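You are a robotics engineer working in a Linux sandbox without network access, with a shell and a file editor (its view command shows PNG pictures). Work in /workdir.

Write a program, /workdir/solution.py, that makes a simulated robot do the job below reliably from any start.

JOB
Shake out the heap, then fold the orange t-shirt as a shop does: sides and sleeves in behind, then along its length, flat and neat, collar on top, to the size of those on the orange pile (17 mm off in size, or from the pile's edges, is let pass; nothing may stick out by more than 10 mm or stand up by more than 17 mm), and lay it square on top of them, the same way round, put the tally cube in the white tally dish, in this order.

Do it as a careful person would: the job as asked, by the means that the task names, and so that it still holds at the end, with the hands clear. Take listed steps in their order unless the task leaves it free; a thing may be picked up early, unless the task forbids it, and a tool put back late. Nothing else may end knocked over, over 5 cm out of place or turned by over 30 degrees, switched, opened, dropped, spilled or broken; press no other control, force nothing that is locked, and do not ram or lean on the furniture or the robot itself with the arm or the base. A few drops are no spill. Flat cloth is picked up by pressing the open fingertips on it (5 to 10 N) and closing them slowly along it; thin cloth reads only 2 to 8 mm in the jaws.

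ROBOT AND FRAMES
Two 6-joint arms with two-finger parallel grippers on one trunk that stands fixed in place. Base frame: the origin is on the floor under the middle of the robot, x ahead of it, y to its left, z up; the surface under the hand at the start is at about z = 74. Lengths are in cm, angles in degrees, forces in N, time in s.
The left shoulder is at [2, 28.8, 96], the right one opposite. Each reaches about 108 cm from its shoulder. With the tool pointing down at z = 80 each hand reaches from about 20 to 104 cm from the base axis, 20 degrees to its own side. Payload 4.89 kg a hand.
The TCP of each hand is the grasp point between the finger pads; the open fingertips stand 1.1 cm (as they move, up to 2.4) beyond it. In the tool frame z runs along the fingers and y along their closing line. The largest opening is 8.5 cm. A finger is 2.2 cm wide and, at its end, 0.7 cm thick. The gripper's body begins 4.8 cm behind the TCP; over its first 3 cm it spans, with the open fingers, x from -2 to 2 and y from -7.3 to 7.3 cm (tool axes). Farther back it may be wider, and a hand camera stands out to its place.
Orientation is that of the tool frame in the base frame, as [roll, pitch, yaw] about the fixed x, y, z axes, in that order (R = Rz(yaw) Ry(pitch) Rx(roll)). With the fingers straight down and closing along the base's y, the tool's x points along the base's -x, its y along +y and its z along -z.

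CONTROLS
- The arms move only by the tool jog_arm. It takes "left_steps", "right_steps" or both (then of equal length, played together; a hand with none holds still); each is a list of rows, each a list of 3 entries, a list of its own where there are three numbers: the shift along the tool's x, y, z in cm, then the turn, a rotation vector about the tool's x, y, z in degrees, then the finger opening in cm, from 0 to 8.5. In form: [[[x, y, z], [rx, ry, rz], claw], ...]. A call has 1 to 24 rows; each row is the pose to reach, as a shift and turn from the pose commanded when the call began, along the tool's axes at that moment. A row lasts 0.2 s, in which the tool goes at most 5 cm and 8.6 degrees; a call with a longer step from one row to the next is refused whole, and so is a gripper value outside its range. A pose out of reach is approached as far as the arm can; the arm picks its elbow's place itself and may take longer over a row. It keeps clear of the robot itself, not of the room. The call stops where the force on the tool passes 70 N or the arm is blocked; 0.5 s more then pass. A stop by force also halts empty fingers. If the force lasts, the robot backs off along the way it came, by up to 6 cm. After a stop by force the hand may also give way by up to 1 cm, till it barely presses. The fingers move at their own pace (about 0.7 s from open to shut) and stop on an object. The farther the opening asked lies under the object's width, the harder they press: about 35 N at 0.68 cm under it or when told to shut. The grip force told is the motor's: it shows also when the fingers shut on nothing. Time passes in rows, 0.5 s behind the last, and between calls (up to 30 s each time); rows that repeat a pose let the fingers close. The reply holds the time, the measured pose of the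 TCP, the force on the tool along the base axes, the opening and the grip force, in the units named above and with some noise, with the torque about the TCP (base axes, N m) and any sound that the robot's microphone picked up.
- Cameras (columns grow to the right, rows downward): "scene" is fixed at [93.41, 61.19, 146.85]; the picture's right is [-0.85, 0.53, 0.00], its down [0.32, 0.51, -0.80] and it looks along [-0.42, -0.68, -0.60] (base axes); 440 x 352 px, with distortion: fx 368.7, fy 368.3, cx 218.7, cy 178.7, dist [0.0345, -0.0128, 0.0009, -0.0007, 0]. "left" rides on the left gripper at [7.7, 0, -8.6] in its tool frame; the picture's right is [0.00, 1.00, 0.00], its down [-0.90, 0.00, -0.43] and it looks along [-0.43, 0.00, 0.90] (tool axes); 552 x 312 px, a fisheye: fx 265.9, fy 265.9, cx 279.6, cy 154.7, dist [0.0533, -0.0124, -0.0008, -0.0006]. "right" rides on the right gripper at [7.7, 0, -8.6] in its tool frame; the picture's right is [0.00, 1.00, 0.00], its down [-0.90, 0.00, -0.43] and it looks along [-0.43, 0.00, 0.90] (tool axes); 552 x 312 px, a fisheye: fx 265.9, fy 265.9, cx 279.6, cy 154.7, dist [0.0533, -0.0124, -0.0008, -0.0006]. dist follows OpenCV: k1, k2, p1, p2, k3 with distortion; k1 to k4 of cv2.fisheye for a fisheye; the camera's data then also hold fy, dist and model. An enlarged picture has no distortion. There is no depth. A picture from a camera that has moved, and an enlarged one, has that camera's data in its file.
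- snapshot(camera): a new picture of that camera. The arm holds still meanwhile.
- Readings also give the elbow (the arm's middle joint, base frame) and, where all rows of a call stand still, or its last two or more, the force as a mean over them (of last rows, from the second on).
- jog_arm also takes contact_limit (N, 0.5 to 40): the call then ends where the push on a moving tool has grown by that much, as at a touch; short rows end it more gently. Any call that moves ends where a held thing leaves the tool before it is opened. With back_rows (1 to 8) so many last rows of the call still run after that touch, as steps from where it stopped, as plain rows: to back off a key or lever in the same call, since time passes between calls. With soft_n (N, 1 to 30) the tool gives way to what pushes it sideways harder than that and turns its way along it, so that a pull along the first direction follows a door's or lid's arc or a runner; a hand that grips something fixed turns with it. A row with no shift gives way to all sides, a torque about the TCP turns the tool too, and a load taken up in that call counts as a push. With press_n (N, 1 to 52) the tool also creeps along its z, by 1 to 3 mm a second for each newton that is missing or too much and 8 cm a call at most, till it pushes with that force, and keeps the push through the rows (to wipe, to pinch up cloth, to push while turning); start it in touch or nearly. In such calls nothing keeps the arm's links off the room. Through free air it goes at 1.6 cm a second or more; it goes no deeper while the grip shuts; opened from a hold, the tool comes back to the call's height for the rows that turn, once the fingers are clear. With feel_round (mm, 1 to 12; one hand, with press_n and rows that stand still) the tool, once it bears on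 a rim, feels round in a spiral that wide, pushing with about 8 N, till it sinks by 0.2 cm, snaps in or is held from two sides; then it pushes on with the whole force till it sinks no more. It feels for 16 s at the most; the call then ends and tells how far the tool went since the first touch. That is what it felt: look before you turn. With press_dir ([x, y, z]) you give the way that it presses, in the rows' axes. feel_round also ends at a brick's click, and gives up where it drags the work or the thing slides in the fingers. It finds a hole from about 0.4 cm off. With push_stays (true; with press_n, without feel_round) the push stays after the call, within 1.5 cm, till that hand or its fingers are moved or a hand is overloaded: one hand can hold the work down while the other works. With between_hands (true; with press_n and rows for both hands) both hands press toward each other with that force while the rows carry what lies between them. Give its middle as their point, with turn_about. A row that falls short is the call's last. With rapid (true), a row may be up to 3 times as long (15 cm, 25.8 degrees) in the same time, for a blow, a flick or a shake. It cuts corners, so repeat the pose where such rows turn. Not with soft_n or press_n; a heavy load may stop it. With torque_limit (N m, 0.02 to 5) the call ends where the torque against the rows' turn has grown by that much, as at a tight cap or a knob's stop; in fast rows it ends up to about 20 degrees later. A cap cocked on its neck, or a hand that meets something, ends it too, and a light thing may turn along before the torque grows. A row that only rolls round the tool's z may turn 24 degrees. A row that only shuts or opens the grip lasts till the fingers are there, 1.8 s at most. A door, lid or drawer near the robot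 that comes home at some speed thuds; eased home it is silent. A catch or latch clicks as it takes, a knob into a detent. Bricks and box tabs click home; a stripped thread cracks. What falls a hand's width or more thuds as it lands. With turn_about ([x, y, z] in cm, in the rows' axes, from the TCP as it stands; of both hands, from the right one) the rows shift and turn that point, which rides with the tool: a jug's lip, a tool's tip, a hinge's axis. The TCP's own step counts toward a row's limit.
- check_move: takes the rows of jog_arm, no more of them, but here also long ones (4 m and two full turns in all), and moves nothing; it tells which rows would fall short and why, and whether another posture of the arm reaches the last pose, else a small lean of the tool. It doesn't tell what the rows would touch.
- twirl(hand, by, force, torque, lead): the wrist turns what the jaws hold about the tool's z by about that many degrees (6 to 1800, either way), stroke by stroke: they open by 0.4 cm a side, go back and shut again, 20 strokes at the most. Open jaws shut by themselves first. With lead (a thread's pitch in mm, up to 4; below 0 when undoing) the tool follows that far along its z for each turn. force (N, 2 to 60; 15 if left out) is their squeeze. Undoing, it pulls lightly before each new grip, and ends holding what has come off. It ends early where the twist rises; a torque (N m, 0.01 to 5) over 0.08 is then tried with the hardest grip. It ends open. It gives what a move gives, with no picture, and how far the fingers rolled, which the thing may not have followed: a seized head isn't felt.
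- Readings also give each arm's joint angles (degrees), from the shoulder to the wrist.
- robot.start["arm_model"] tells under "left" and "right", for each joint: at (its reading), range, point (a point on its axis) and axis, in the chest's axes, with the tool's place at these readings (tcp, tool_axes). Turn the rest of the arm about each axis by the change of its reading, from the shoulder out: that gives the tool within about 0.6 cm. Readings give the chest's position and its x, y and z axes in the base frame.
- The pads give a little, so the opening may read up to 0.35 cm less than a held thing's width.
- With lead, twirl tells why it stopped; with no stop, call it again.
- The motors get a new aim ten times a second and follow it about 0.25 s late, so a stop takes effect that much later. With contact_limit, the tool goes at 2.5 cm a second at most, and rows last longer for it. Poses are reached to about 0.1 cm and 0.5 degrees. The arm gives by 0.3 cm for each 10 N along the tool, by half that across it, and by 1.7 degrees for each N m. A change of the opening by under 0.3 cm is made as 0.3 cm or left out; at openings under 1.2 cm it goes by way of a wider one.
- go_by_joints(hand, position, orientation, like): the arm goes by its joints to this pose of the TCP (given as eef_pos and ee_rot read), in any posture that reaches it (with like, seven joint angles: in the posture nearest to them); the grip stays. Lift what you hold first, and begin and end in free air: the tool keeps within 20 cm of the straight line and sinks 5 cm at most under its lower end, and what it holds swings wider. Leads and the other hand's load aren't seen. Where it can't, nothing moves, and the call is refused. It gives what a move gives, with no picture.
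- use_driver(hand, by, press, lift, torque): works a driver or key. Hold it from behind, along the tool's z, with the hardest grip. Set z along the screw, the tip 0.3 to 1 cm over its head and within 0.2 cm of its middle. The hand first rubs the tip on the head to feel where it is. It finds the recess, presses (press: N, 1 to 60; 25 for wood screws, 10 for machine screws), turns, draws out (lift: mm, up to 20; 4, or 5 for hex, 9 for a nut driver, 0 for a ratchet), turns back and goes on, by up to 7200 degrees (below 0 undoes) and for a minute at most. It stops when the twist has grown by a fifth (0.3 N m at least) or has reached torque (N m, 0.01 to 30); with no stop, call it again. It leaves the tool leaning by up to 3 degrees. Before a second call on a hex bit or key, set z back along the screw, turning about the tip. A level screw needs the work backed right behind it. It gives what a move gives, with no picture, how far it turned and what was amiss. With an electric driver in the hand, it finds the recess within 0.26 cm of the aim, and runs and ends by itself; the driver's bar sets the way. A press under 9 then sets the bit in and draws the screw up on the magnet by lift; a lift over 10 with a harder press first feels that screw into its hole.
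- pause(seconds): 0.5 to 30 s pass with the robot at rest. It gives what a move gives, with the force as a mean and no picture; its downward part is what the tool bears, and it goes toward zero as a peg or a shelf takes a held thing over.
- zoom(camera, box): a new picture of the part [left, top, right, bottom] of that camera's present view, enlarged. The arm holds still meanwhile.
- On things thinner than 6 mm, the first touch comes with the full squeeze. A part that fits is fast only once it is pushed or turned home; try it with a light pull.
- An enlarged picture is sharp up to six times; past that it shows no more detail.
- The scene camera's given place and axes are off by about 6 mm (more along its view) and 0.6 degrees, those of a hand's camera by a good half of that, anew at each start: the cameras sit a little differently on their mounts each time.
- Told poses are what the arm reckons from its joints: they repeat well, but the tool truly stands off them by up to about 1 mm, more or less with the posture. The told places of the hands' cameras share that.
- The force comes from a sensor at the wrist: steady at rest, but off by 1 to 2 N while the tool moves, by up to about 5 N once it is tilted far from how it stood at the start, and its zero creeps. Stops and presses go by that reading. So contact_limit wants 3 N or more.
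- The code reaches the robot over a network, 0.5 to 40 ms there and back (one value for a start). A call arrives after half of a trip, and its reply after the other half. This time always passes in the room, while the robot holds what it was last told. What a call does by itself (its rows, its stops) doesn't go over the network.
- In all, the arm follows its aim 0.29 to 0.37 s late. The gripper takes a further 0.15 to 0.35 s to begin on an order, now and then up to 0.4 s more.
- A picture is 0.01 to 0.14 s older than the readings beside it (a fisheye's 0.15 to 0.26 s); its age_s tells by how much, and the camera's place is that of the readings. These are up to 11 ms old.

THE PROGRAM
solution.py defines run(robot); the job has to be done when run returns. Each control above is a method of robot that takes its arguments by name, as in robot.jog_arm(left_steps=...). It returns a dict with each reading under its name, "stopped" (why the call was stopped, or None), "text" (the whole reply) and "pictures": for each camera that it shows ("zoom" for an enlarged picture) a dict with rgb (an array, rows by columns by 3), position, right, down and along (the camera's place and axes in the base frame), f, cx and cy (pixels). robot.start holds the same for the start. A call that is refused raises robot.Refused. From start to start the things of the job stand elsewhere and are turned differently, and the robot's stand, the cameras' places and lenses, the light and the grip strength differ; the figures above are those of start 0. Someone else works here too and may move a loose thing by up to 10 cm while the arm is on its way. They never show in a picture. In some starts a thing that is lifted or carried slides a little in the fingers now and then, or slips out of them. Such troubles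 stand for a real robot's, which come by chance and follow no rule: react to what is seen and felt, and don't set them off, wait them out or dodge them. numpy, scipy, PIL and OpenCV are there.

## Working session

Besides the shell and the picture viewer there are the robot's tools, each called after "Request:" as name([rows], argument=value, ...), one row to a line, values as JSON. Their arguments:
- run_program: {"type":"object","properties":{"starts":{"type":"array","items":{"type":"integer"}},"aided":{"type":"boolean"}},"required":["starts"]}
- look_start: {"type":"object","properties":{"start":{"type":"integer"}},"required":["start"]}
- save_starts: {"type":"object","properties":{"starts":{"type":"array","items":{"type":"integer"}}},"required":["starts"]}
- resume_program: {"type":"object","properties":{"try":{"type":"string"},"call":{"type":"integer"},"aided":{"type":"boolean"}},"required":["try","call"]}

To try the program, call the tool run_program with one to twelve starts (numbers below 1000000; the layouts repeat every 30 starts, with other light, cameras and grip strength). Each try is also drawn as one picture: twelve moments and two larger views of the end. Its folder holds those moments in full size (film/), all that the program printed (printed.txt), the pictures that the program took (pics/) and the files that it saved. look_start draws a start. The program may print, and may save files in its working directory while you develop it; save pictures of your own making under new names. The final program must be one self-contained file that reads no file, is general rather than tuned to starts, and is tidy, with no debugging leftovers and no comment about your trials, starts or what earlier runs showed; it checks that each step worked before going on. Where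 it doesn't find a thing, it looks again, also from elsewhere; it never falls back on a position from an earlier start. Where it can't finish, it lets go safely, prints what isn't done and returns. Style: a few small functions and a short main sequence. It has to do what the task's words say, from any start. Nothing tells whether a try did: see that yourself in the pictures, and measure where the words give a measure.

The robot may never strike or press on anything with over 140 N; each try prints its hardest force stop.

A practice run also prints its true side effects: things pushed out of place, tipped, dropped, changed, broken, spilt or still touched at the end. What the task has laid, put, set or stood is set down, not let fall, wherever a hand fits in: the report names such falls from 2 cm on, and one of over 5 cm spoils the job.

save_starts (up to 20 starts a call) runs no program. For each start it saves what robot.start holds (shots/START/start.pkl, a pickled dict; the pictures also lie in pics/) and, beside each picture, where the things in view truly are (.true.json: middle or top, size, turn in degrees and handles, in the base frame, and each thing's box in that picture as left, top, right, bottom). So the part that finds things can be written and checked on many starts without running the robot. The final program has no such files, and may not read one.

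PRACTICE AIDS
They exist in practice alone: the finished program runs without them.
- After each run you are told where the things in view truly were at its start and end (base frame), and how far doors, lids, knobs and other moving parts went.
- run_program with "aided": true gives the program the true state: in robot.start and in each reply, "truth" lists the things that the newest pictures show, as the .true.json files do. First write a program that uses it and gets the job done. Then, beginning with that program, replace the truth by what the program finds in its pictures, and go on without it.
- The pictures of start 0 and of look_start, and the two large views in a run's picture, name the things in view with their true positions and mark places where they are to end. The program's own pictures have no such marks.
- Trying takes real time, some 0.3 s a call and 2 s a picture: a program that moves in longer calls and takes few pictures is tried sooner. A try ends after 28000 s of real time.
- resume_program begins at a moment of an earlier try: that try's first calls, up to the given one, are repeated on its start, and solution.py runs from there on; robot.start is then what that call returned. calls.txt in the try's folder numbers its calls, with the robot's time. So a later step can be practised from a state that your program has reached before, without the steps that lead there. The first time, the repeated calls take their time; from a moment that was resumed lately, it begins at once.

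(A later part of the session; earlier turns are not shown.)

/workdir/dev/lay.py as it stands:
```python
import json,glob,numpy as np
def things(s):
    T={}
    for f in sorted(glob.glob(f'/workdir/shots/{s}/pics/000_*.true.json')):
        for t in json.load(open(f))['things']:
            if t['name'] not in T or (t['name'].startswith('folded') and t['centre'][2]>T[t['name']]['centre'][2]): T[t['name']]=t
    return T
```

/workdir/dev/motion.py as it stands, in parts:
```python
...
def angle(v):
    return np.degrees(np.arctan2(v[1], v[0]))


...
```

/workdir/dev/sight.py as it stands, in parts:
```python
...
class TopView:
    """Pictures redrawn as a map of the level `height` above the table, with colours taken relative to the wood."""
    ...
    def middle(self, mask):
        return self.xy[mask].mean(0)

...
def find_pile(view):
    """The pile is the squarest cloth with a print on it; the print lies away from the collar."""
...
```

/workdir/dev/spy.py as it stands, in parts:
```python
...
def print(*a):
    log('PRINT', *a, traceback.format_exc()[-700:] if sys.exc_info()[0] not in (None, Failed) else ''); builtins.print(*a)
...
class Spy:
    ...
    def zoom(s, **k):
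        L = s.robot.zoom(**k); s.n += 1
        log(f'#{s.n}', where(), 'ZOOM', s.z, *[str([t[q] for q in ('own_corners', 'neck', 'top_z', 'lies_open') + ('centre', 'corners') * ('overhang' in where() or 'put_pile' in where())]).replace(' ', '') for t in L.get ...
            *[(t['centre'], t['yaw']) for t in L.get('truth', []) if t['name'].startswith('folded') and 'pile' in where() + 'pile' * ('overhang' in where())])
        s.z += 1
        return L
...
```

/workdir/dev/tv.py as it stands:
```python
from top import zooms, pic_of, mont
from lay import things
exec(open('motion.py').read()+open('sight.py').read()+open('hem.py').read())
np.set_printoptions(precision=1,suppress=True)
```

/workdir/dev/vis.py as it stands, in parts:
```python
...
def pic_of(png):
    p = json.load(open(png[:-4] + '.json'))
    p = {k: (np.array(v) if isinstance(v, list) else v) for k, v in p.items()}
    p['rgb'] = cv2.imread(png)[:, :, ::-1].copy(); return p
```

Request:
run_program(starts=[1337,2000,2001,2002,2003,2004,2005,2006,2007,2008,2009,2010])

```text
start 1337: the program ran to its end; ended at 303 s after 137 calls; force stops 0; side effects: none; picture: runs/039_start1337/film.png
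truly, at the start (base frame, cm): orange t-shirt middle [54.7, 37.4, 77.2], its own corners (two of the hem, then the upper outer ends) [[61.7, 41.1, 74.1], [55.5, 37.4, 74.1], [46.1, 44.4, 74.1], [62.9, 32.7, 74.1]], the middle of its top edge [46.2, 36.0, 74.5], 20% lying open; tally cube middle [44.6, 62.0, 75.2], turned 68.0 degrees; white tally dish top [72.2, -32.9, 74.3], turned -17.0 degrees; folded orange t-shirt middle [58.0, -11.1, 77.1], turned -110.0 degrees; folded orange t-shirt middle [58.9, -10.8, 75.0], turned -113.0 degrees; white tally dish middle [72.2, -32.9, 75.7], turned -17.0 degrees
truly, at the end (base frame, cm): orange t-shirt middle [56.6, -10.5, 79.5], its own corners (two of the hem, then the upper outer ends) [[65.0, -10.3, 79.0], [62.3, -17.0, 79.7], [59.4, -17.8, 80.4], [57.6, -8.6, 79.1]], the middle of its top edge [68.0, -13.7, 78.3], 28% lying open; tally cube middle [71.9, -32.9, 75.9], turned 68.0 degrees; white tally dish top [72.2, -32.9, 74.3], turned -17.0 degrees; white tally dish middle [72.2, -32.9, 75.7], turned -17.0 degrees; folded orange t-shirt middle [58.0, -11.1, 77.1], turned -110.0 degrees; folded orange t-shirt middle [58.9, -10.8, 75.0], turned -113.0 degrees

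start 2000: the program ran to its end; ended at 349 s after 160 calls; force stops 0; side effects: none; picture: runs/039_start2000/film.png
truly, at the start (base frame, cm): orange t-shirt middle [83.5, 9.3, 77.2], its own corners (two of the hem, then the upper outer ends) [[91.3, 8.5, 74.1], [84.1, 8.8, 74.1], [80.2, 19.9, 74.1], [87.6, 0.8, 74.1]], the middle of its top edge [75.6, 12.9, 74.5], 20% lying open; tally cube middle [69.7, 37.2, 75.2], turned 76.0 degrees; white tally dish top [95.2, -49.9, 74.3], turned 12.0 degrees; folded orange t-shirt middle [71.1, -42.0, 77.1], turned -106.0 degrees; folded orange t-shirt middle [72.0, -42.0, 75.0], turned -109.0 degrees
truly, at the end (base frame, cm): orange t-shirt middle [69.2, -41.9, 79.4], its own corners (two of the hem, then the upper outer ends) [[79.5, -40.2, 78.8], [74.9, -48.3, 79.5], [70.1, -48.3, 79.7], [69.5, -40.2, 79.2]], the middle of its top edge [80.4, -46.1, 78.3], 28% lying open; tally cube middle [95.4, -49.9, 75.9], turned 76.0 degrees; white tally dish top [95.2, -49.9, 74.3], turned 12.0 degrees; white tally dish middle [95.2, -49.9, 75.7], turned 12.0 degrees; folded orange t-shirt middle [70.7, -42.1, 77.1], turned -108.0 degrees; folded orange t-shirt middle [71.4, -42.3, 75.0], turned -109.0 degrees

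start 2001: the program ran to its end; ended at 326 s after 151 calls; force stops 0; side effects: none; picture: runs/039_start2001/film.png
truly, at the start (base frame, cm): orange t-shirt middle [68.2, 13.5, 77.2], its own corners (two of the hem, then the upper outer ends) [[76.1, 13.3, 74.1], [68.9, 13.1, 74.1], [64.2, 23.8, 74.1], [73.0, 5.4, 74.1]], the middle of its top edge [60.1, 16.5, 74.5], 21% lying open; tally cube middle [68.8, 41.1, 75.2], turned 74.0 degrees; white tally dish top [91.3, -49.5, 74.3], turned 16.0 degrees; folded orange t-shirt middle [67.7, -34.8, 77.1], turned -84.0 degrees; folded orange t-shirt middle [68.9, -33.9, 75.0], turned -86.0 degrees
truly, at the end (base frame, cm): orange t-shirt middle [66.8, -35.3, 79.5], its own corners (two of the hem, then the upper outer ends) [[75.4, -30.6, 79.3], [71.7, -37.3, 79.3], [72.8, -43.0, 78.3], [68.2, -31.0, 79.1]], the middle of its top edge [79.3, -34.8, 78.2], 30% lying open; tally cube middle [91.3, -49.6, 75.9], turned 73.0 degrees; white tally dish top [91.3, -49.5, 74.3], turned 16.0 degrees; white tally dish middle [91.3, -49.5, 75.7], turned 16.0 degrees; folded orange t-shirt middle [67.7, -34.8, 77.1], turned -84.0 degrees; folded orange t-shirt middle [68.9, -33.9, 75.0], turned -86.0 degrees

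start 2002: the program ran to its end; ended at 286 s after 132 calls; force stops 1, the hardest at 70 N; side effects: none; picture: runs/039_start2002/film.png
truly, at the start (base frame, cm): orange t-shirt middle [63.5, -3.5, 77.2], its own corners (two of the hem, then the upper outer ends) [[70.9, -6.2, 74.1], [63.9, -4.1, 74.1], [62.7, 7.5, 74.1], [65.6, -12.7, 74.1]], the middle of its top edge [56.6, 1.8, 74.5], 20% lying open; tally cube middle [57.6, 20.7, 75.2], turned 88.0 degrees; white tally dish top [83.1, -69.8, 74.3], turned -11.0 degrees; folded orange t-shirt middle [58.9, -58.8, 77.1], turned -66.0 degrees; folded orange t-shirt middle [59.7, -58.2, 75.0], turned -68.0 degrees
truly, at the end (base frame, cm): orange t-shirt middle [62.9, -6.0, 75.3], its own corners (two of the hem, then the upper outer ends) [[52.0, -3.0, 74.5], [53.1, -9.6, 74.5], [63.1, -13.4, 75.5], [62.1, -5.2, 76.2]], the middle of its top edge [52.2, -6.6, 74.2], 27% lying open; tally cube middle [57.6, 20.7, 75.2], turned 88.0 degrees; white tally dish top [83.1, -69.8, 74.3], turned -11.0 degrees; folded orange t-shirt middle [59.1, -59.0, 77.1], turned -67.0 degrees; folded orange t-shirt middle [59.7, -59.2, 75.0], turned -69.0 degrees; white tally dish middle [83.1, -69.8, 75.7], turned -11.0 degrees
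Not done: folding the shirt and laying it on the pile (the pile is out of reach)
Not done: putting the cube in the dish

start 2003: the program ran to its end; ended at 301 s after 137 calls; force stops 0; side effects: none; picture: runs/039_start2003/film.png
truly, at the start (base frame, cm): orange t-shirt middle [72.6, 12.3, 77.2], its own corners (two of the hem, then the upper outer ends) [[80.2, 14.8, 74.1], [73.4, 12.1, 74.1], [65.4, 20.6, 74.1], [79.9, 6.3, 74.1]], the middle of its top edge [64.0, 12.4, 74.5], 20% lying open; tally cube middle [59.0, 38.4, 75.2], turned 82.0 degrees; white tally dish top [85.9, -48.4, 74.3], turned 8.0 degrees; folded orange t-shirt middle [60.7, -35.2, 77.1], turned -96.0 degrees; folded orange t-shirt middle [61.6, -35.5, 75.0], turned -99.0 degrees; white tally dish middle [85.9, -48.4, 75.7], turned 8.0 degrees
truly, at the end (base frame, cm): orange t-shirt middle [59.4, -35.4, 79.6], its own corners (two of the hem, then the upper outer ends) [[69.0, -31.8, 79.0], [64.9, -38.4, 78.9], [62.7, -42.6, 78.3], [63.1, -31.3, 79.7]], the middle of its top edge [71.2, -37.2, 78.3], 29% lying open; tally cube middle [85.8, -48.5, 75.9], turned 90.0 degrees; white tally dish top [85.9, -48.4, 74.3], turned 8.0 degrees; white tally dish middle [85.9, -48.4, 75.7], turned 8.0 degrees; folded orange t-shirt middle [60.7, -35.2, 77.1], turned -96.0 degrees; folded orange t-shirt middle [61.6, -35.5, 75.0], turned -99.0 degrees

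start 2004: the program ran to its end; ended at 320 s after 143 calls; force stops 0; side effects: none; picture: runs/039_start2004/film.png
truly, at the start (base frame, cm): orange t-shirt middle [67.7, -17.1, 77.2], its own corners (two of the hem, then the upper outer ends) [[75.5, -18.9, 74.1], [68.3, -17.7, 74.1], [65.8, -6.2, 74.1], [70.8, -26.0, 74.1]], the middle of its top edge [60.4, -12.6, 74.5], 21% lying open; tally cube middle [60.6, 20.0, 75.2], turned 65.0 degrees; white tally dish top [81.2, -77.7, 74.3], turned -20.0 degrees; folded orange t-shirt middle [66.9, -54.3, 77.1], turned -102.0 degrees; folded orange t-shirt middle [67.9, -54.4, 75.0], turned -105.0 degrees
truly, at the end (base frame, cm): orange t-shirt middle [65.0, -53.8, 79.5], its own corners (two of the hem, then the upper outer ends) [[74.3, -50.6, 78.6], [70.8, -60.0, 78.6], [66.0, -59.6, 80.3], [68.0, -50.0, 79.0]], the middle of its top edge [77.3, -56.8, 78.3], 29% lying open; tally cube middle [81.0, -77.9, 75.9], turned 64.0 degrees; white tally dish top [81.2, -77.7, 74.3], turned -20.0 degrees; white tally dish middle [81.2, -77.7, 75.7], turned -20.0 degrees; folded orange t-shirt middle [66.6, -54.1, 77.1], turned -105.0 degrees; folded orange t-shirt middle [67.3, -54.6, 75.0], turned -106.0 degrees

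start 2005: the program ran to its end; ended at 299 s after 136 calls; force stops 0; side effects: none; picture: runs/039_start2005/film.png
truly, at the start (base frame, cm): orange t-shirt middle [67.5, 32.9, 77.2], its own corners (two of the hem, then the upper outer ends) [[75.4, 33.0, 74.1], [68.1, 32.5, 74.1], [62.9, 42.9, 74.1], [72.7, 25.0, 74.1]], the middle of its top edge [59.2, 35.4, 74.5], 20% lying open; tally cube middle [56.8, 59.9, 75.2], turned 67.0 degrees; white tally dish top [81.2, -23.4, 74.3], turned -6.0 degrees; folded orange t-shirt middle [52.8, -13.6, 77.1], turned -88.0 degrees; folded orange t-shirt middle [53.8, -13.1, 75.0], turned -91.0 degrees
truly, at the end (base frame, cm): orange t-shirt middle [50.7, -13.7, 79.5], its own corners (two of the hem, then the upper outer ends) [[58.5, -9.4, 78.4], [58.4, -16.4, 78.5], [57.7, -21.1, 79.2], [51.1, -12.7, 78.7]], the middle of its top edge [62.5, -12.1, 78.3], 27% lying open; tally cube middle [81.0, -23.4, 75.9], turned 68.0 degrees; white tally dish top [81.2, -23.4, 74.3], turned -6.0 degrees; white tally dish middle [81.2, -23.4, 75.7], turned -6.0 degrees; folded orange t-shirt middle [52.8, -13.6, 77.1], turned -88.0 degrees; folded orange t-shirt middle [53.8, -13.1, 75.0], turned -91.0 degrees

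start 2006: the program ran to its end; ended at 343 s after 189 calls; force stops 0; side effects: none; picture: runs/039_start2006/film.png
truly, at the start (base frame, cm): orange t-shirt middle [40.2, -28.3, 77.2], its own corners (two of the hem, then the upper outer ends) [[47.3, -24.7, 74.1], [41.0, -28.3, 74.1], [31.8, -21.1, 74.1], [48.3, -33.2, 74.1]], the middle of its top edge [31.6, -29.5, 74.5], 20% lying open; tally cube middle [33.9, 0.2, 75.2], turned 61.0 degrees; white tally dish top [63.7, -93.3, 74.3], turned -14.0 degrees; folded orange t-shirt middle [34.5, -77.4, 77.1], turned -86.0 degrees; folded orange t-shirt middle [35.7, -76.7, 75.0], turned -88.0 degrees
truly, at the end (base frame, cm): orange t-shirt middle [33.1, -77.9, 79.4], its own corners (two of the hem, then the upper outer ends) [[42.0, -71.9, 78.8], [39.8, -81.7, 78.6], [38.7, -83.5, 79.3], [33.8, -72.8, 79.1]], the middle of its top edge [45.7, -77.1, 78.3], 30% lying open; tally cube middle [63.8, -93.1, 75.9], turned 64.0 degrees; white tally dish top [63.7, -93.3, 74.3], turned -14.0 degrees; white tally dish middle [63.7, -93.3, 75.7], turned -14.0 degrees

start 2007: the program ran to its end; ended at 376 s after 170 calls; force stops 0; side effects: none; picture: runs/039_start2007/film.png
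truly, at the start (base frame, cm): orange t-shirt middle [69.2, 5.7, 77.2], its own corners (two of the hem, then the upper outer ends) [[76.8, 7.8, 74.1], [69.9, 5.4, 74.1], [62.3, 14.2, 74.1], [76.2, -0.7, 74.1]], the middle of its top edge [60.6, 6.1, 74.5], 21% lying open; tally cube middle [65.8, 35.4, 75.2], turned 93.0 degrees; white tally dish top [86.9, -62.2, 74.3], turned -20.0 degrees; folded orange t-shirt middle [75.3, -39.7, 77.1], turned -83.0 degrees; folded orange t-shirt middle [76.5, -38.7, 75.0], turned -86.0 degrees
truly, at the end (base frame, cm): orange t-shirt middle [73.2, -39.7, 79.4], its own corners (two of the hem, then the upper outer ends) [[81.7, -35.7, 78.4], [81.0, -43.3, 78.8], [77.6, -46.3, 79.7], [76.1, -36.3, 79.2]], the middle of its top edge [85.1, -38.1, 78.3], 28% lying open; tally cube middle [86.8, -62.2, 75.9], turned 90.0 degrees; white tally dish top [86.9, -62.2, 74.3], turned -20.0 degrees; white tally dish middle [86.9, -62.2, 75.7], turned -20.0 degrees; folded orange t-shirt middle [74.7, -39.4, 77.1], turned -85.0 degrees; folded orange t-shirt middle [75.8, -39.0, 75.0], turned -87.0 degrees

start 2008: the program ran to its end; ended at 307 s after 137 calls; force stops 0; side effects: none; picture: runs/039_start2008/film.png
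truly, at the start (base frame, cm): orange t-shirt middle [51.9, 22.2, 77.2], its own corners (two of the hem, then the upper outer ends) [[59.7, 23.6, 74.1], [52.6, 21.9, 74.1], [45.8, 31.5, 74.1], [58.3, 15.2, 74.1]], the middle of its top edge [43.3, 23.5, 74.5], 21% lying open; tally cube middle [42.1, 50.3, 75.2], turned 66.0 degrees; white tally dish top [66.4, -47.6, 74.3], turned -3.0 degrees; folded orange t-shirt middle [44.8, -26.0, 77.1], turned -90.0 degrees; folded orange t-shirt middle [45.8, -25.7, 75.0], turned -93.0 degrees
truly, at the end (base frame, cm): orange t-shirt middle [43.2, -25.7, 79.5], its own corners (two of the hem, then the upper outer ends) [[49.5, -21.3, 78.9], [49.7, -30.7, 79.4], [46.8, -32.8, 80.0], [44.3, -23.5, 79.0]], the middle of its top edge [55.7, -26.1, 78.3], 29% lying open; tally cube middle [66.3, -47.5, 75.9], turned 63.0 degrees; white tally dish top [66.4, -47.6, 74.3], turned -3.0 degrees; white tally dish middle [66.4, -47.6, 75.7], turned -3.0 degrees; folded orange t-shirt middle [44.8, -26.0, 77.1], turned -90.0 degrees; folded orange t-shirt middle [45.8, -25.7, 75.0], turned -93.0 degrees

start 2009: the program ran to its end; ended at 304 s after 137 calls; force stops 0; side effects: none; picture: runs/039_start2009/film.png
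truly, at the start (base frame, cm): orange t-shirt middle [58.8, 20.2, 77.2], its own corners (two of the hem, then the upper outer ends) [[66.2, 17.3, 74.1], [59.3, 19.6, 74.1], [58.5, 31.2, 74.1], [60.6, 10.9, 74.1]], the middle of its top edge [52.2, 25.7, 74.5], 20% lying open; tally cube middle [48.8, 52.4, 75.2], turned 76.0 degrees; white tally dish top [66.9, -44.2, 74.3], turned 18.0 degrees; folded orange t-shirt middle [51.1, -19.3, 77.1], turned -69.0 degrees; folded orange t-shirt middle [52.0, -18.4, 75.0], turned -72.0 degrees; white tally dish middle [66.9, -44.2, 75.7], turned 18.0 degrees
truly, at the end (base frame, cm): orange t-shirt middle [50.1, -19.6, 79.5], its own corners (two of the hem, then the upper outer ends) [[56.9, -12.8, 78.9], [56.4, -21.2, 78.8], [56.1, -24.2, 79.7], [50.4, -16.6, 79.2]], the middle of its top edge [61.5, -15.5, 78.3], 29% lying open; tally cube middle [66.8, -44.3, 75.9], turned 76.0 degrees; white tally dish top [66.9, -44.2, 74.3], turned 18.0 degrees; white tally dish middle [66.9, -44.2, 75.7], turned 18.0 degrees; folded orange t-shirt middle [51.1, -19.3, 77.1], turned -69.0 degrees; folded orange t-shirt middle [52.0, -18.4, 75.0], turned -72.0 degrees

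start 2010: the program ran to its end; ended at 336 s after 153 calls; force stops 0; side effects: none; picture: runs/039_start2010/film.png
truly, at the start (base frame, cm): orange t-shirt middle [58.0, -6.3, 77.2], its own corners (two of the hem, then the upper outer ends) [[65.9, -5.5, 74.1], [58.7, -6.7, 74.1], [52.6, 3.3, 74.1], [63.9, -13.8, 74.1]], the middle of its top edge [49.6, -4.5, 74.5], 21% lying open; tally cube middle [59.5, 24.7, 75.2], turned 75.0 degrees; white tally dish top [77.8, -71.4, 74.3], turned -6.0 degrees; folded orange t-shirt middle [64.3, -48.4, 77.1], turned -110.0 degrees; folded orange t-shirt middle [65.3, -48.1, 75.0], turned -112.0 degrees
truly, at the end (base frame, cm): orange t-shirt middle [62.8, -48.2, 79.4], its own corners (two of the hem, then the upper outer ends) [[72.4, -47.8, 79.3], [69.3, -52.9, 78.7], [65.7, -56.2, 79.9], [64.9, -46.4, 79.1]], the middle of its top edge [74.1, -52.0, 78.3], 28% lying open; tally cube middle [77.7, -71.7, 75.9], turned 76.0 degrees; white tally dish top [77.8, -71.4, 74.3], turned -6.0 degrees; white tally dish middle [77.8, -71.4, 75.7], turned -6.0 degrees; folded orange t-shirt middle [63.9, -48.3, 77.1], turned -112.0 degrees; folded orange t-shirt middle [64.5, -48.4, 75.0], turned -113.0 degrees
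```

```bash
cd /workdir/runs/039_start2002; ls . film; cat printed.txt; sed -n 85,140p calls.txt | cut -c1-260
```

```text
.:
calls.txt
film
film.png
pics
printed.txt
solution.py

film:
00_0s.png
01_26s.png
02_42s.png
03_61s.png
04_80s.png
05_104s.png
06_121s.png
07_151s.png
08_183s.png
09_219s.png
10_246s.png
11_286s.png
Not done: folding the shirt and laying it on the pile (the pile is out of reach)
Not done: putting the cube in the dish
85 185.2 s jog_arm
86 189.9 s jog_arm
87 190.0 s zoom
88 193.8 s jog_arm
89 193.8 s check_move
90 199.2 s jog_arm
91 200.7 s jog_arm
92 202.2 s jog_arm
93 207.1 s jog_arm
94 207.2 s zoom
95 211.0 s jog_arm
96 211.1 s check_move
97 211.2 s check_move
98 216.1 s jog_arm
99 217.6 s jog_arm
100 219.2 s jog_arm
101 224.2 s jog_arm
102 224.2 s zoom
103 228.0 s jog_arm
104 228.1 s check_move
105 228.2 s check_move
106 232.9 s jog_arm
107 234.8 s jog_arm
108 236.3 s jog_arm
109 239.8 s jog_arm
110 239.8 s zoom
111 245.6 s jog_arm
112 246.7 s jog_arm
113 248.4 s jog_arm
114 249.9 s jog_arm
115 255.5 s jog_arm
116 255.5 s zoom
117 259.0 s jog_arm
118 260.3 s jog_arm
119 261.8 s jog_arm
120 264.7 s jog_arm
121 264.7 s zoom
122 268.3 s jog_arm
123 269.8 s jog_arm
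124 271.3 s jog_arm
125 274.7 s jog_arm
126 274.7 s zoom
127 278.4 s jog_arm
128 280.1 s jog_arm
129 281.6 s jog_arm
130 284.9 s jog_arm
131 285.0 s zoom
132 286.0 s jog_arm
```

View /workdir/runs/039_start2002/film.png

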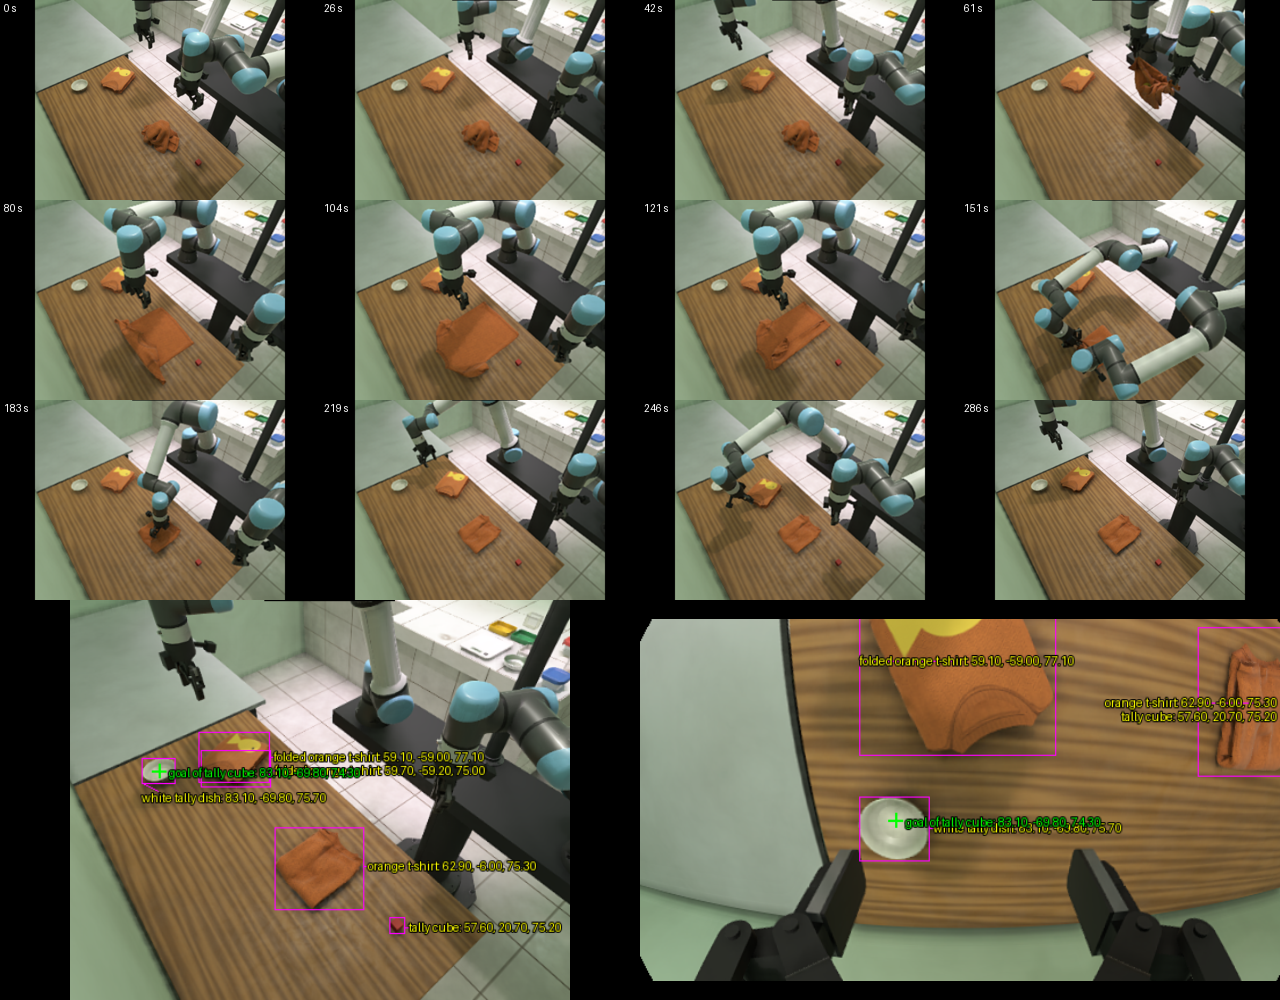

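```bash
cd /workdir/dev; cat > t3.py <<'E'
exec(open('tv.py').read())
import glob
ims=[]
for z in sorted(glob.glob('/workdir/runs/039_start2002/pics/*zoom.png')):
    p=pic_of(z); c=np.array(p['position'][:2]); v=TopView([p],c,28,4.2); b=find_pile(v)
    if b is not None and p['position'][2]<74+45:
        print(z[-12:],c.round(1),b.middle.round(1),round(angle(b.up),1),round(b.length,1),round(b.width,1))
        ims.append(cv2.resize(p['rgb'][:,:,::-1],(380,380)))
while len(ims)%4: ims.append(ims[0]*0)
cv2.imwrite('/workdir/m.png',np.vstack([np.hstack(ims[i:i+4]) for i in range(0,len(ims),4)]))
E
python3 t3.py; ls -d ../runs/*start*2 | while read d; do s=${d##*start}; [ $((s%30)) = 22 ] && echo $d; done; cat spy.py
```

```text
017_zoom.png [ 57.1 -51.6] [ 58.9 -58.4] 24.3 21.4 17.7
021_zoom.png [ 57.2 -51.4] [ 58.8 -58.4] 24.2 21.4 17.7
023_zoom.png [ 49.8 -70.1] [ 58.4 -59. ] 25.1 21.3 17.3
026_zoom.png [ 59.  -58.4] [ 58.9 -58.7] 24.6 21.3 17.4
109_zoom.png [ 59.1 -58.7] [ 58.8 -58.7] 24.6 21.3 17.4
118_zoom.png [ 56.5 -53.3] [ 55.7 -53.1] 28.6 21.4 17.3
127_zoom.png [ 53.2 -47.6] [ 53.3 -48. ] 28.4 21.4 17.3
136_zoom.png [ 62.4 -43.8] [ 62.3 -44.8] 23.5 21.3 17.2
143_zoom.png [ 54.6 -49.4] [ 53.9 -50.6] 25.4 21.3 17.3
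149_zoom.png [ 55.  -50.2] [ 54.8 -50.3] 25.0 21.2 17.3
155_zoom.png [ 55.  -50.6] [ 55.1 -51. ] 24.6 21.3 17.3
160_zoom.png [ 58.8 -58.6] [ 59.  -58.9] 24.2 21.3 17.3
../runs/004_start22
../runs/005_start22
../runs/012_start22
../runs/013_start22
../runs/015_start22
../runs/016_start22
../runs/020_start22
../runs/022_start22
../runs/029_start1072
../runs/029_start1102
../runs/030_start1072
../runs/030_start1102
../runs/033_start1282
../runs/039_start2002


import sys, time, inspect, traceback, builtins
T0 = time.time()
def fmt(x):
    if isinstance(x, (np.ndarray, float)): return str(np.round(x, 2).tolist())
    if isinstance(x, tuple): return '(' + ' '.join(map(fmt, x)) + ')'
    return str(x)
def log(*a):
    with open('log.txt', 'a') as f: f.write(f'[{time.time()-T0:4.0f}] ' + ' '.join(map(fmt, a)) + '\n')
def print(*a):
    log('PRINT', *a, traceback.format_exc()[-700:] if sys.exc_info()[0] not in (None, Failed) else ''); builtins.print(*a)
def where():
    return '/'.join([f.function for f in inspect.stack(0)[::-1] if f.frame.f_globals is globals() and f.function not in ('where', 'run', 'move', 'jog_arm', 'zoom', 'wrapped', '<lambda>', 'look', 'picture', 'go_alone', 'go_together', '<genexpr>', 'attempt', 'fold_and_stack', 'see', '<listcomp>', '__init__')])
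class Spy:
    def __init__(s, robot): s.robot, s.start, s.Refused, s.n, s.z = robot, robot.start, robot.Refused, 0, 0
    def jog_arm(s, **k):
        L = s.robot.jog_arm(**k); s.n += 1
        log(f'#{s.n}', where(), 't', L['t'], *[f"{h[0]} {np.round(read_pose(h, L)[:6], 1).tolist()} F{L[h+'_contact_force']} w{L[h+'_width']}" for h in HANDS if h + '_steps' in k], 'STOP ' + L['stopped'] if L['stopped'] else '',
            *['NOTE ' + x.replace('out of reach, approached as far as the arm can', 'OOR') for x in L['text'].split('\n') if 'reach' in x or 'clear' in x or 'sound' in x])
        return L
    def zoom(s, **k):
        L = s.robot.zoom(**k); s.n += 1
        log(f'#{s.n}', where(), 'ZOOM', s.z, *[str([t[q] for q in ('own_corners', 'neck', 'top_z', 'lies_open') + ('centre', 'corners') * ('overhang' in where() or 'put_pile' in where())]).replace(' ', '') for t in L.get('truth', []) if t['name'] == 'orange t-shirt'],
            *[(t['centre'], t['yaw']) for t in L.get('truth', []) if t['name'].startswith('folded') and 'pile' in where() + 'pile' * ('overhang' in where())])
        s.z += 1
        return L
    def __getattr__(s, name): return getattr(s.robot, name)
def spied(name):
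    f = globals()[name]
    def wrapped(*a, **k):
        r = f(*a, **k); log('  =', name, *[x for x in (r if isinstance(r, tuple) else [r]) if not isinstance(x, TopView) and np.size(x) < 9]); return r
    globals()[name] = wrapped
for _n in SPIED if 'SPIED' in globals() else ('fit_box', 'fit_body', 'fit_hem', 'far_ends', 'find_cube', 'find_dish', 'overhang', 'shift_into_reach', 'unmoved'):
    if _n in globals(): spied(_n)
_run = run
def run(robot):
    try: _run(Spy(robot))
    except Exception: log('CRASH', traceback.format_exc()); builtins.print('CRASH')
_calibrate = calibrate
def calibrate(arms, hand, *a):
    _calibrate(arms, hand, *a); log('  = camera_error', hand, arms.camera_error[hand])
_tally = tally
def tally(arms, room):
    if room.pushed_along: overhang(arms, room.pile)
    _tally(arms, room)
```

View /workdir/m.png

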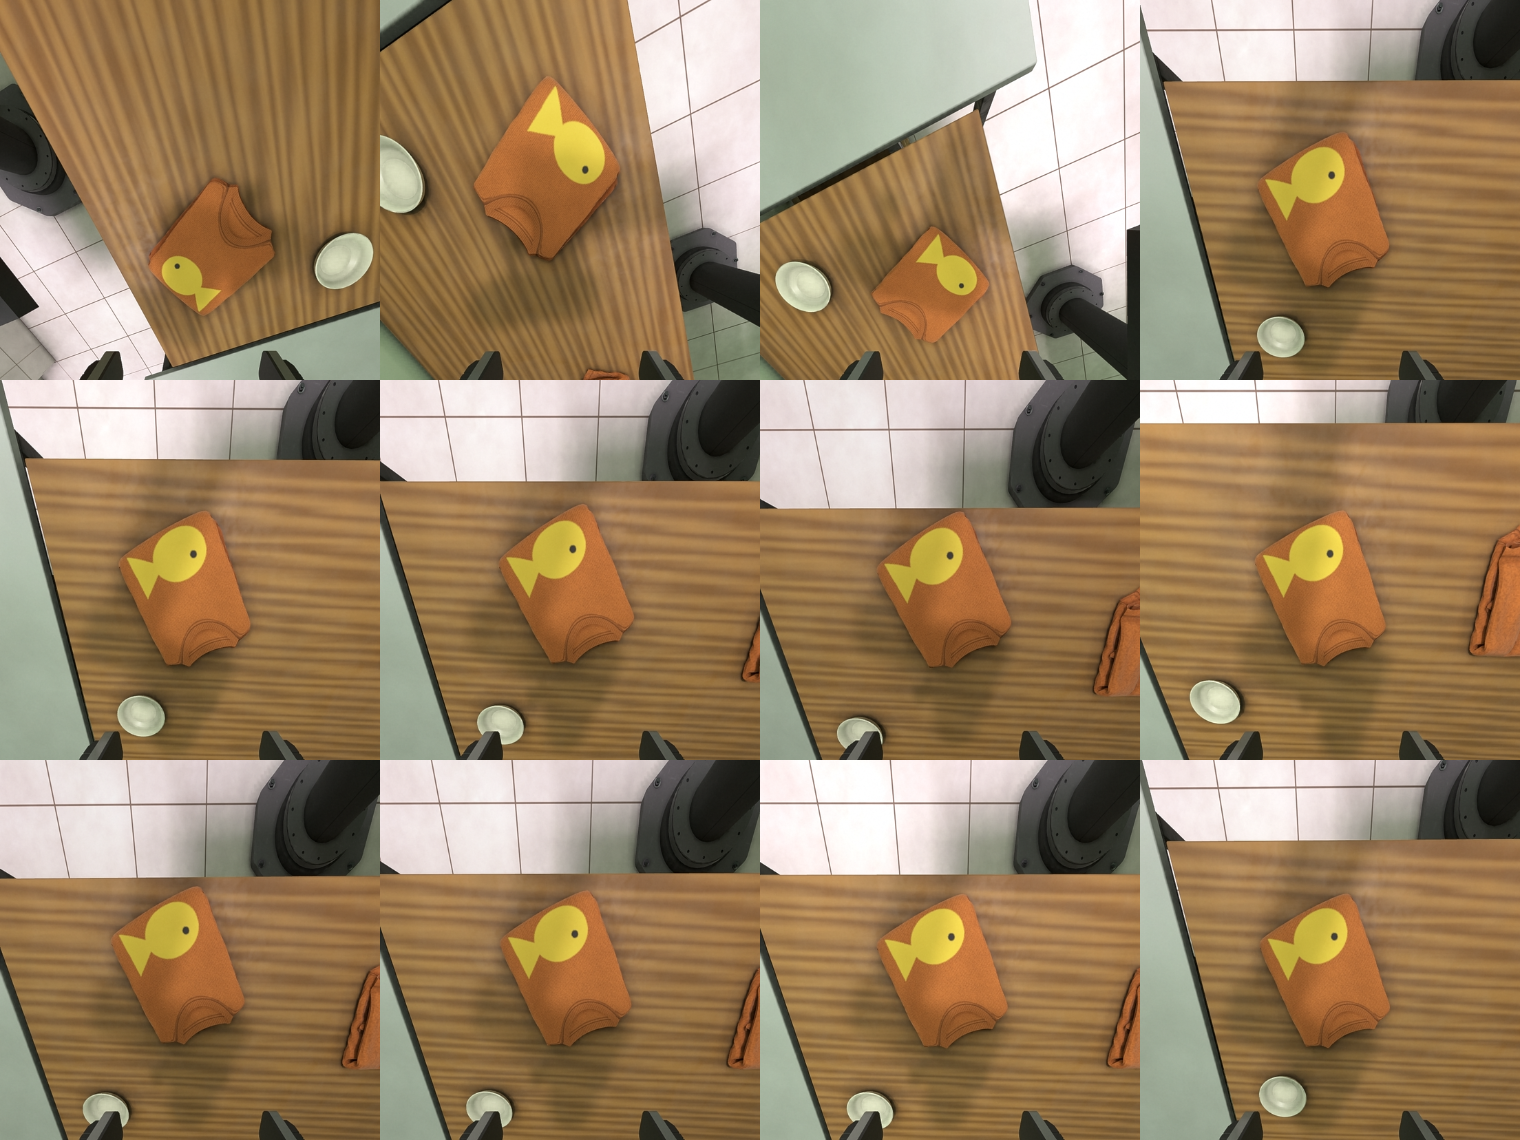

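```bash
cd /workdir/runs; for d in 033_start1282 030_start1102 030_start1072; do echo $d; grep -n "shift_into\|push" $d/log.txt | cut -c1-230; done; cd ../dev; cat mock.py | head -60; cat plan_test.py | head -60
```

```text
033_start1282
88:[1482] #72 stack/shift_into_reach t 163.8 l [53.7, 4.5, 29.0, -90.2, 0.0, -14.9] F[-0.9, 0.0, 0.1] w4.51 r [53.6, -19.5, 29.0, 89.8, -0.0, 15.2] F[0.6, 0.1, 0.5] w4.47 
89:[1483]   = shift_into_reach 0 6
106:[1927] #88 stack/bring_pile_into_reach/shift_into_reach t 194.4 l [53.8, 4.6, 29.0, -89.5, 0.0, -14.7] F[-0.7, 0.2, 0.3] w4.51 r [53.6, -19.5, 29.0, 90.1, -0.0, 14.7] F[0.6, -0.4, 0.6] w4.47 
107:[1927]   = shift_into_reach 0 6
108:[1936] #89 stack/bring_pile_into_reach/move_pile/push_pile/push t 199.6 l [38.1, 18.6, 24.9, -45.5, -0.0, -0.4] F[0.4, 0.3, 0.2] w4.03 r [64.2, -70.4, 3.8, 114.2, -7.5, 16.6] F[0.2, -0.1, 0.4] w8.48 
109:[1938] #90 stack/bring_pile_into_reach/move_pile/push_pile/push t 201.1 r [60.2, -61.6, -0.7, 114.2, -7.3, 16.3] F[0.1, -0.6, 0.3] w8.48 
110:[1942] #91 stack/bring_pile_into_reach/move_pile/push_pile/push t 202.6 r [62.2, -66.2, 13.9, 114.2, -7.4, 16.5] F[-0.1, 0.3, 0.4] w8.48 
111:[1949] #92 stack/bring_pile_into_reach/move_pile/push_pile/see_pile t 207.5 l [44.1, 10.1, 25.0, -45.0, 0.4, 0.1] F[0.5, 0.3, -0.1] w4.03 r [64.1, -53.3, 31.9, 0.2, 0.2, 0.2] F[0.1, -0.5, -0.6] w8.48 
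112:[1951] #93 stack/bring_pile_into_reach/move_pile/push_pile/see_pile ZOOM 18 [[[52.2,-5.4,74.6],[54.4,-11.1,74.8],[62.0,-14.8,75.2],[62.8,-3.2,75.3]],[52.2,-9.2,74.2],78.2,0.26] ([55.9, -53.1, 77.1] -63.0) ([56.5, -52.9, 75.0] 
114:[1956] #94 stack/bring_pile_into_reach/shift_into_reach t 211.3 l [53.7, 4.5, 28.9, -89.5, -0.1, -15.0] F[-0.6, 0.3, 0.6] w4.51 r [53.8, -19.5, 29.0, 90.0, -0.4, 14.9] F[0.8, -0.4, 0.7] w4.47 
115:[1958]   = shift_into_reach 0 6
116:[1964] #95 stack/bring_pile_into_reach/move_pile/push_pile/push t 216.3 l [38.1, 18.6, 25.1, -45.2, 0.1, 0.1] F[0.1, -0.2, -0.2] w4.03 r [61.3, -65.5, 4.0, 114.1, -7.2, 16.5] F[0.4, 0.5, 0.7] w8.48 
117:[1967] #96 stack/bring_pile_into_reach/move_pile/push_pile/push t 217.8 r [57.4, -56.7, -0.5, 114.0, -7.0, 16.4] F[0.2, -0.1, 0.2] w8.48 
118:[1969] #97 stack/bring_pile_into_reach/move_pile/push_pile/push t 219.3 r [59.3, -61.2, 14.0, 114.1, -7.1, 16.4] F[0.4, -0.5, 0.1] w8.48 
119:[1974] #98 stack/bring_pile_into_reach/move_pile/push_pile/see_pile t 224.0 l [40.9, 10.0, 25.0, -45.2, -0.1, -0.2] F[-0.1, 0.0, 0.0] w4.03 r [60.9, -47.7, 32.1, -0.0, 0.2, -0.1] F[-0.1, -0.4, -0.3] w8.48 
120:[1975] #99 stack/bring_pile_into_reach/move_pile/push_pile/see_pile ZOOM 19 [[[52.2,-5.4,74.6],[54.4,-11.1,74.8],[62.0,-14.8,75.2],[62.8,-3.2,75.3]],[52.2,-9.2,74.2],78.2,0.26] ([53.7, -47.9, 77.1] -64.0) ([54.3, -47.7, 75.0] 
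122:[1982] #100 stack/bring_pile_into_reach/shift_into_reach t 227.8 l [53.8, 4.5, 29.0, -89.6, 0.0, -14.8] F[-0.9, -0.1, 0.5] w4.51 r [53.7, -19.5, 29.1, 90.1, 0.1, 15.1] F[0.7, -0.1, 0.2] w4.47 
123:[1983]   = shift_into_reach 0 0
148:[2422] #122 put_pile_back/push_pile/push t 278.9 l [38.1, 10.0, 24.9, -44.7, 0.1, -0.1] F[-0.3, 0.1, 0.4] w3.99 r [47.9, -35.8, 4.0, -65.6, 7.2, -16.5] F[-0.5, -0.4, -0.7] w8.53 
149:[2447] #123 put_pile_back/push_pile/push t 280.8 r [54.7, -50.0, -0.5, -65.5, 7.1, -16.4] F[-0.9, 0.3, -0.9] w8.53 
150:[2453] #124 put_pile_back/push_pile/push t 282.2 r [52.6, -45.5, 14.0, -65.5, 7.3, -16.6] F[-0.8, 0.1, -1.8] w8.53 
151:[2457] #125 put_pile_back/push_pile/see_pile t 285.6 l [38.0, 10.0, 25.1, -45.1, -0.1, 0.0] F[-0.2, 0.2, -0.4] w3.99 r [66.5, -58.8, 32.0, 0.2, 0.1, -0.1] F[-0.4, 0.0, -0.4] w8.53 
152:[2458] #126 put_pile_back/push_pile/see_pile ZOOM 22 [[[63.6,-51.2,78.7],[64.8,-59.8,78.8],[65.6,-64.1,79.5],[57.5,-54.8,79.4]],[68.6,-54.6,78.3],81.4,0.29,[57.5,-59.6,79.5],[[45.7,-56.3,80.7],[52.0,-71.3,79.9],[72.3,-61.7,79.
030_start1102
030_start1072
import sys, pickle, runpy, numpy as np, json
from scipy.spatial.transform import Rotation as Rot
from vis import pic_of
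class Refused(Exception): pass
class Mock:
    Refused = Refused
    def __init__(s, start, pics):
        s.start = pickle.load(open(f'/workdir/shots/{start}/start.pkl', 'rb'))
        s.start['truth'] = json.load(open(f'/workdir/shots/{start}/pics/000_scene.true.json'))['things']
        s.state = dict(s.start); s.pics = list(pics); s.t = 0
    def jog_arm(s, **k):
        n = 0
        for h in ('left', 'right'):
            rows = k.get(h + '_steps')
            if not rows: continue
            assert len(rows) <= 24; n = len(rows)
            p = np.array(s.state[h + '_eef_pos']); R = Rot.from_euler('xyz', s.state[h + '_ee_rot'], degrees=True)
            a, A = np.zeros(3), Rot.identity(); f = 3 if k.get('rapid') else 1
            for sh, rv, w in rows:
                B = Rot.from_rotvec(rv, degrees=True)
                assert np.linalg.norm(np.array(sh) - a) <= 5 * f, (sh, a)
                d = (A.inv() * B).as_rotvec(degrees=True)
                assert np.linalg.norm(d) <= 8.6 * f, d
                assert 0 <= w <= 8.5
                a, A = np.array(sh), B
            s.state[h + '_eef_pos'] = (p + R.apply(a)).tolist(); s.state[h + '_ee_rot'] = (R * A).as_euler('xyz', degrees=True).tolist(); s.state[h + '_width'] = max(w, 0.3)
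        s.t += 0.2 * n + 0.5; s.state['t'] = round(s.t, 1); s.state['text'] = ''
        return dict(s.state)
    def check_move(s, **k): return dict(text='every row is in reach')
    def snapshot(s, camera): return dict(s.start)
    def zoom(s, camera, box):
        return dict(pictures=dict(zoom=pic_of(s.pics.pop(0) if len(s.pics) > 1 else s.pics[0])))
exec(open('tv.py').read()); exec(open('hands.py').read()+open('job.py').read())
import pickle,time
R=pickle.load(open('tables.pkl','rb'))
for s in range(30):
    T=things(s); c=lambda n: np.array((T[n].get('centre') or T[n]['top'])[:2])
    r=Room.__new__(Room); p=T['folded orange t-shirt']
    pile=Box(c('folded orange t-shirt'),heading(wrap(p['yaw']+90,0,180)),21.4,17.4); r.places=dict(cube=c('tally cube'),dish=c('white tally dish'))
    e=max(20,(pile.middle[0]+r.places['cube'][0])/2-16.5); ym=(pile.middle[1]+r.places['cube'][1])/2-9
    r.table=R.get(s,np.array([[e,ym-59.5],[e+67,ym+59.5]]))
    t=time.time()
    shifts = [(0, 0)] + [(a, b) for a in (0, -10) for b in (-10, -15, -20) if way_is_free(r, pile, a, b)]
    F={q:free_spot(r,moved(pile,*q)) for q in shifts}; b=min(shifts,key=lambda q:F[q][0]+6*np.count_nonzero(q))
    print(s,*[f'{q[0]},{q[1]}:{F[q][0]:.0f}' for q in shifts],'->',b,F[b][1],round(angle(F[b][2])),shift_into_reach(moved(pile,*b),Box(0,0,22.3,18.3)),len(round_pile(pile,F[b][1]+12*F[b][2],r.places['dish'])))
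```

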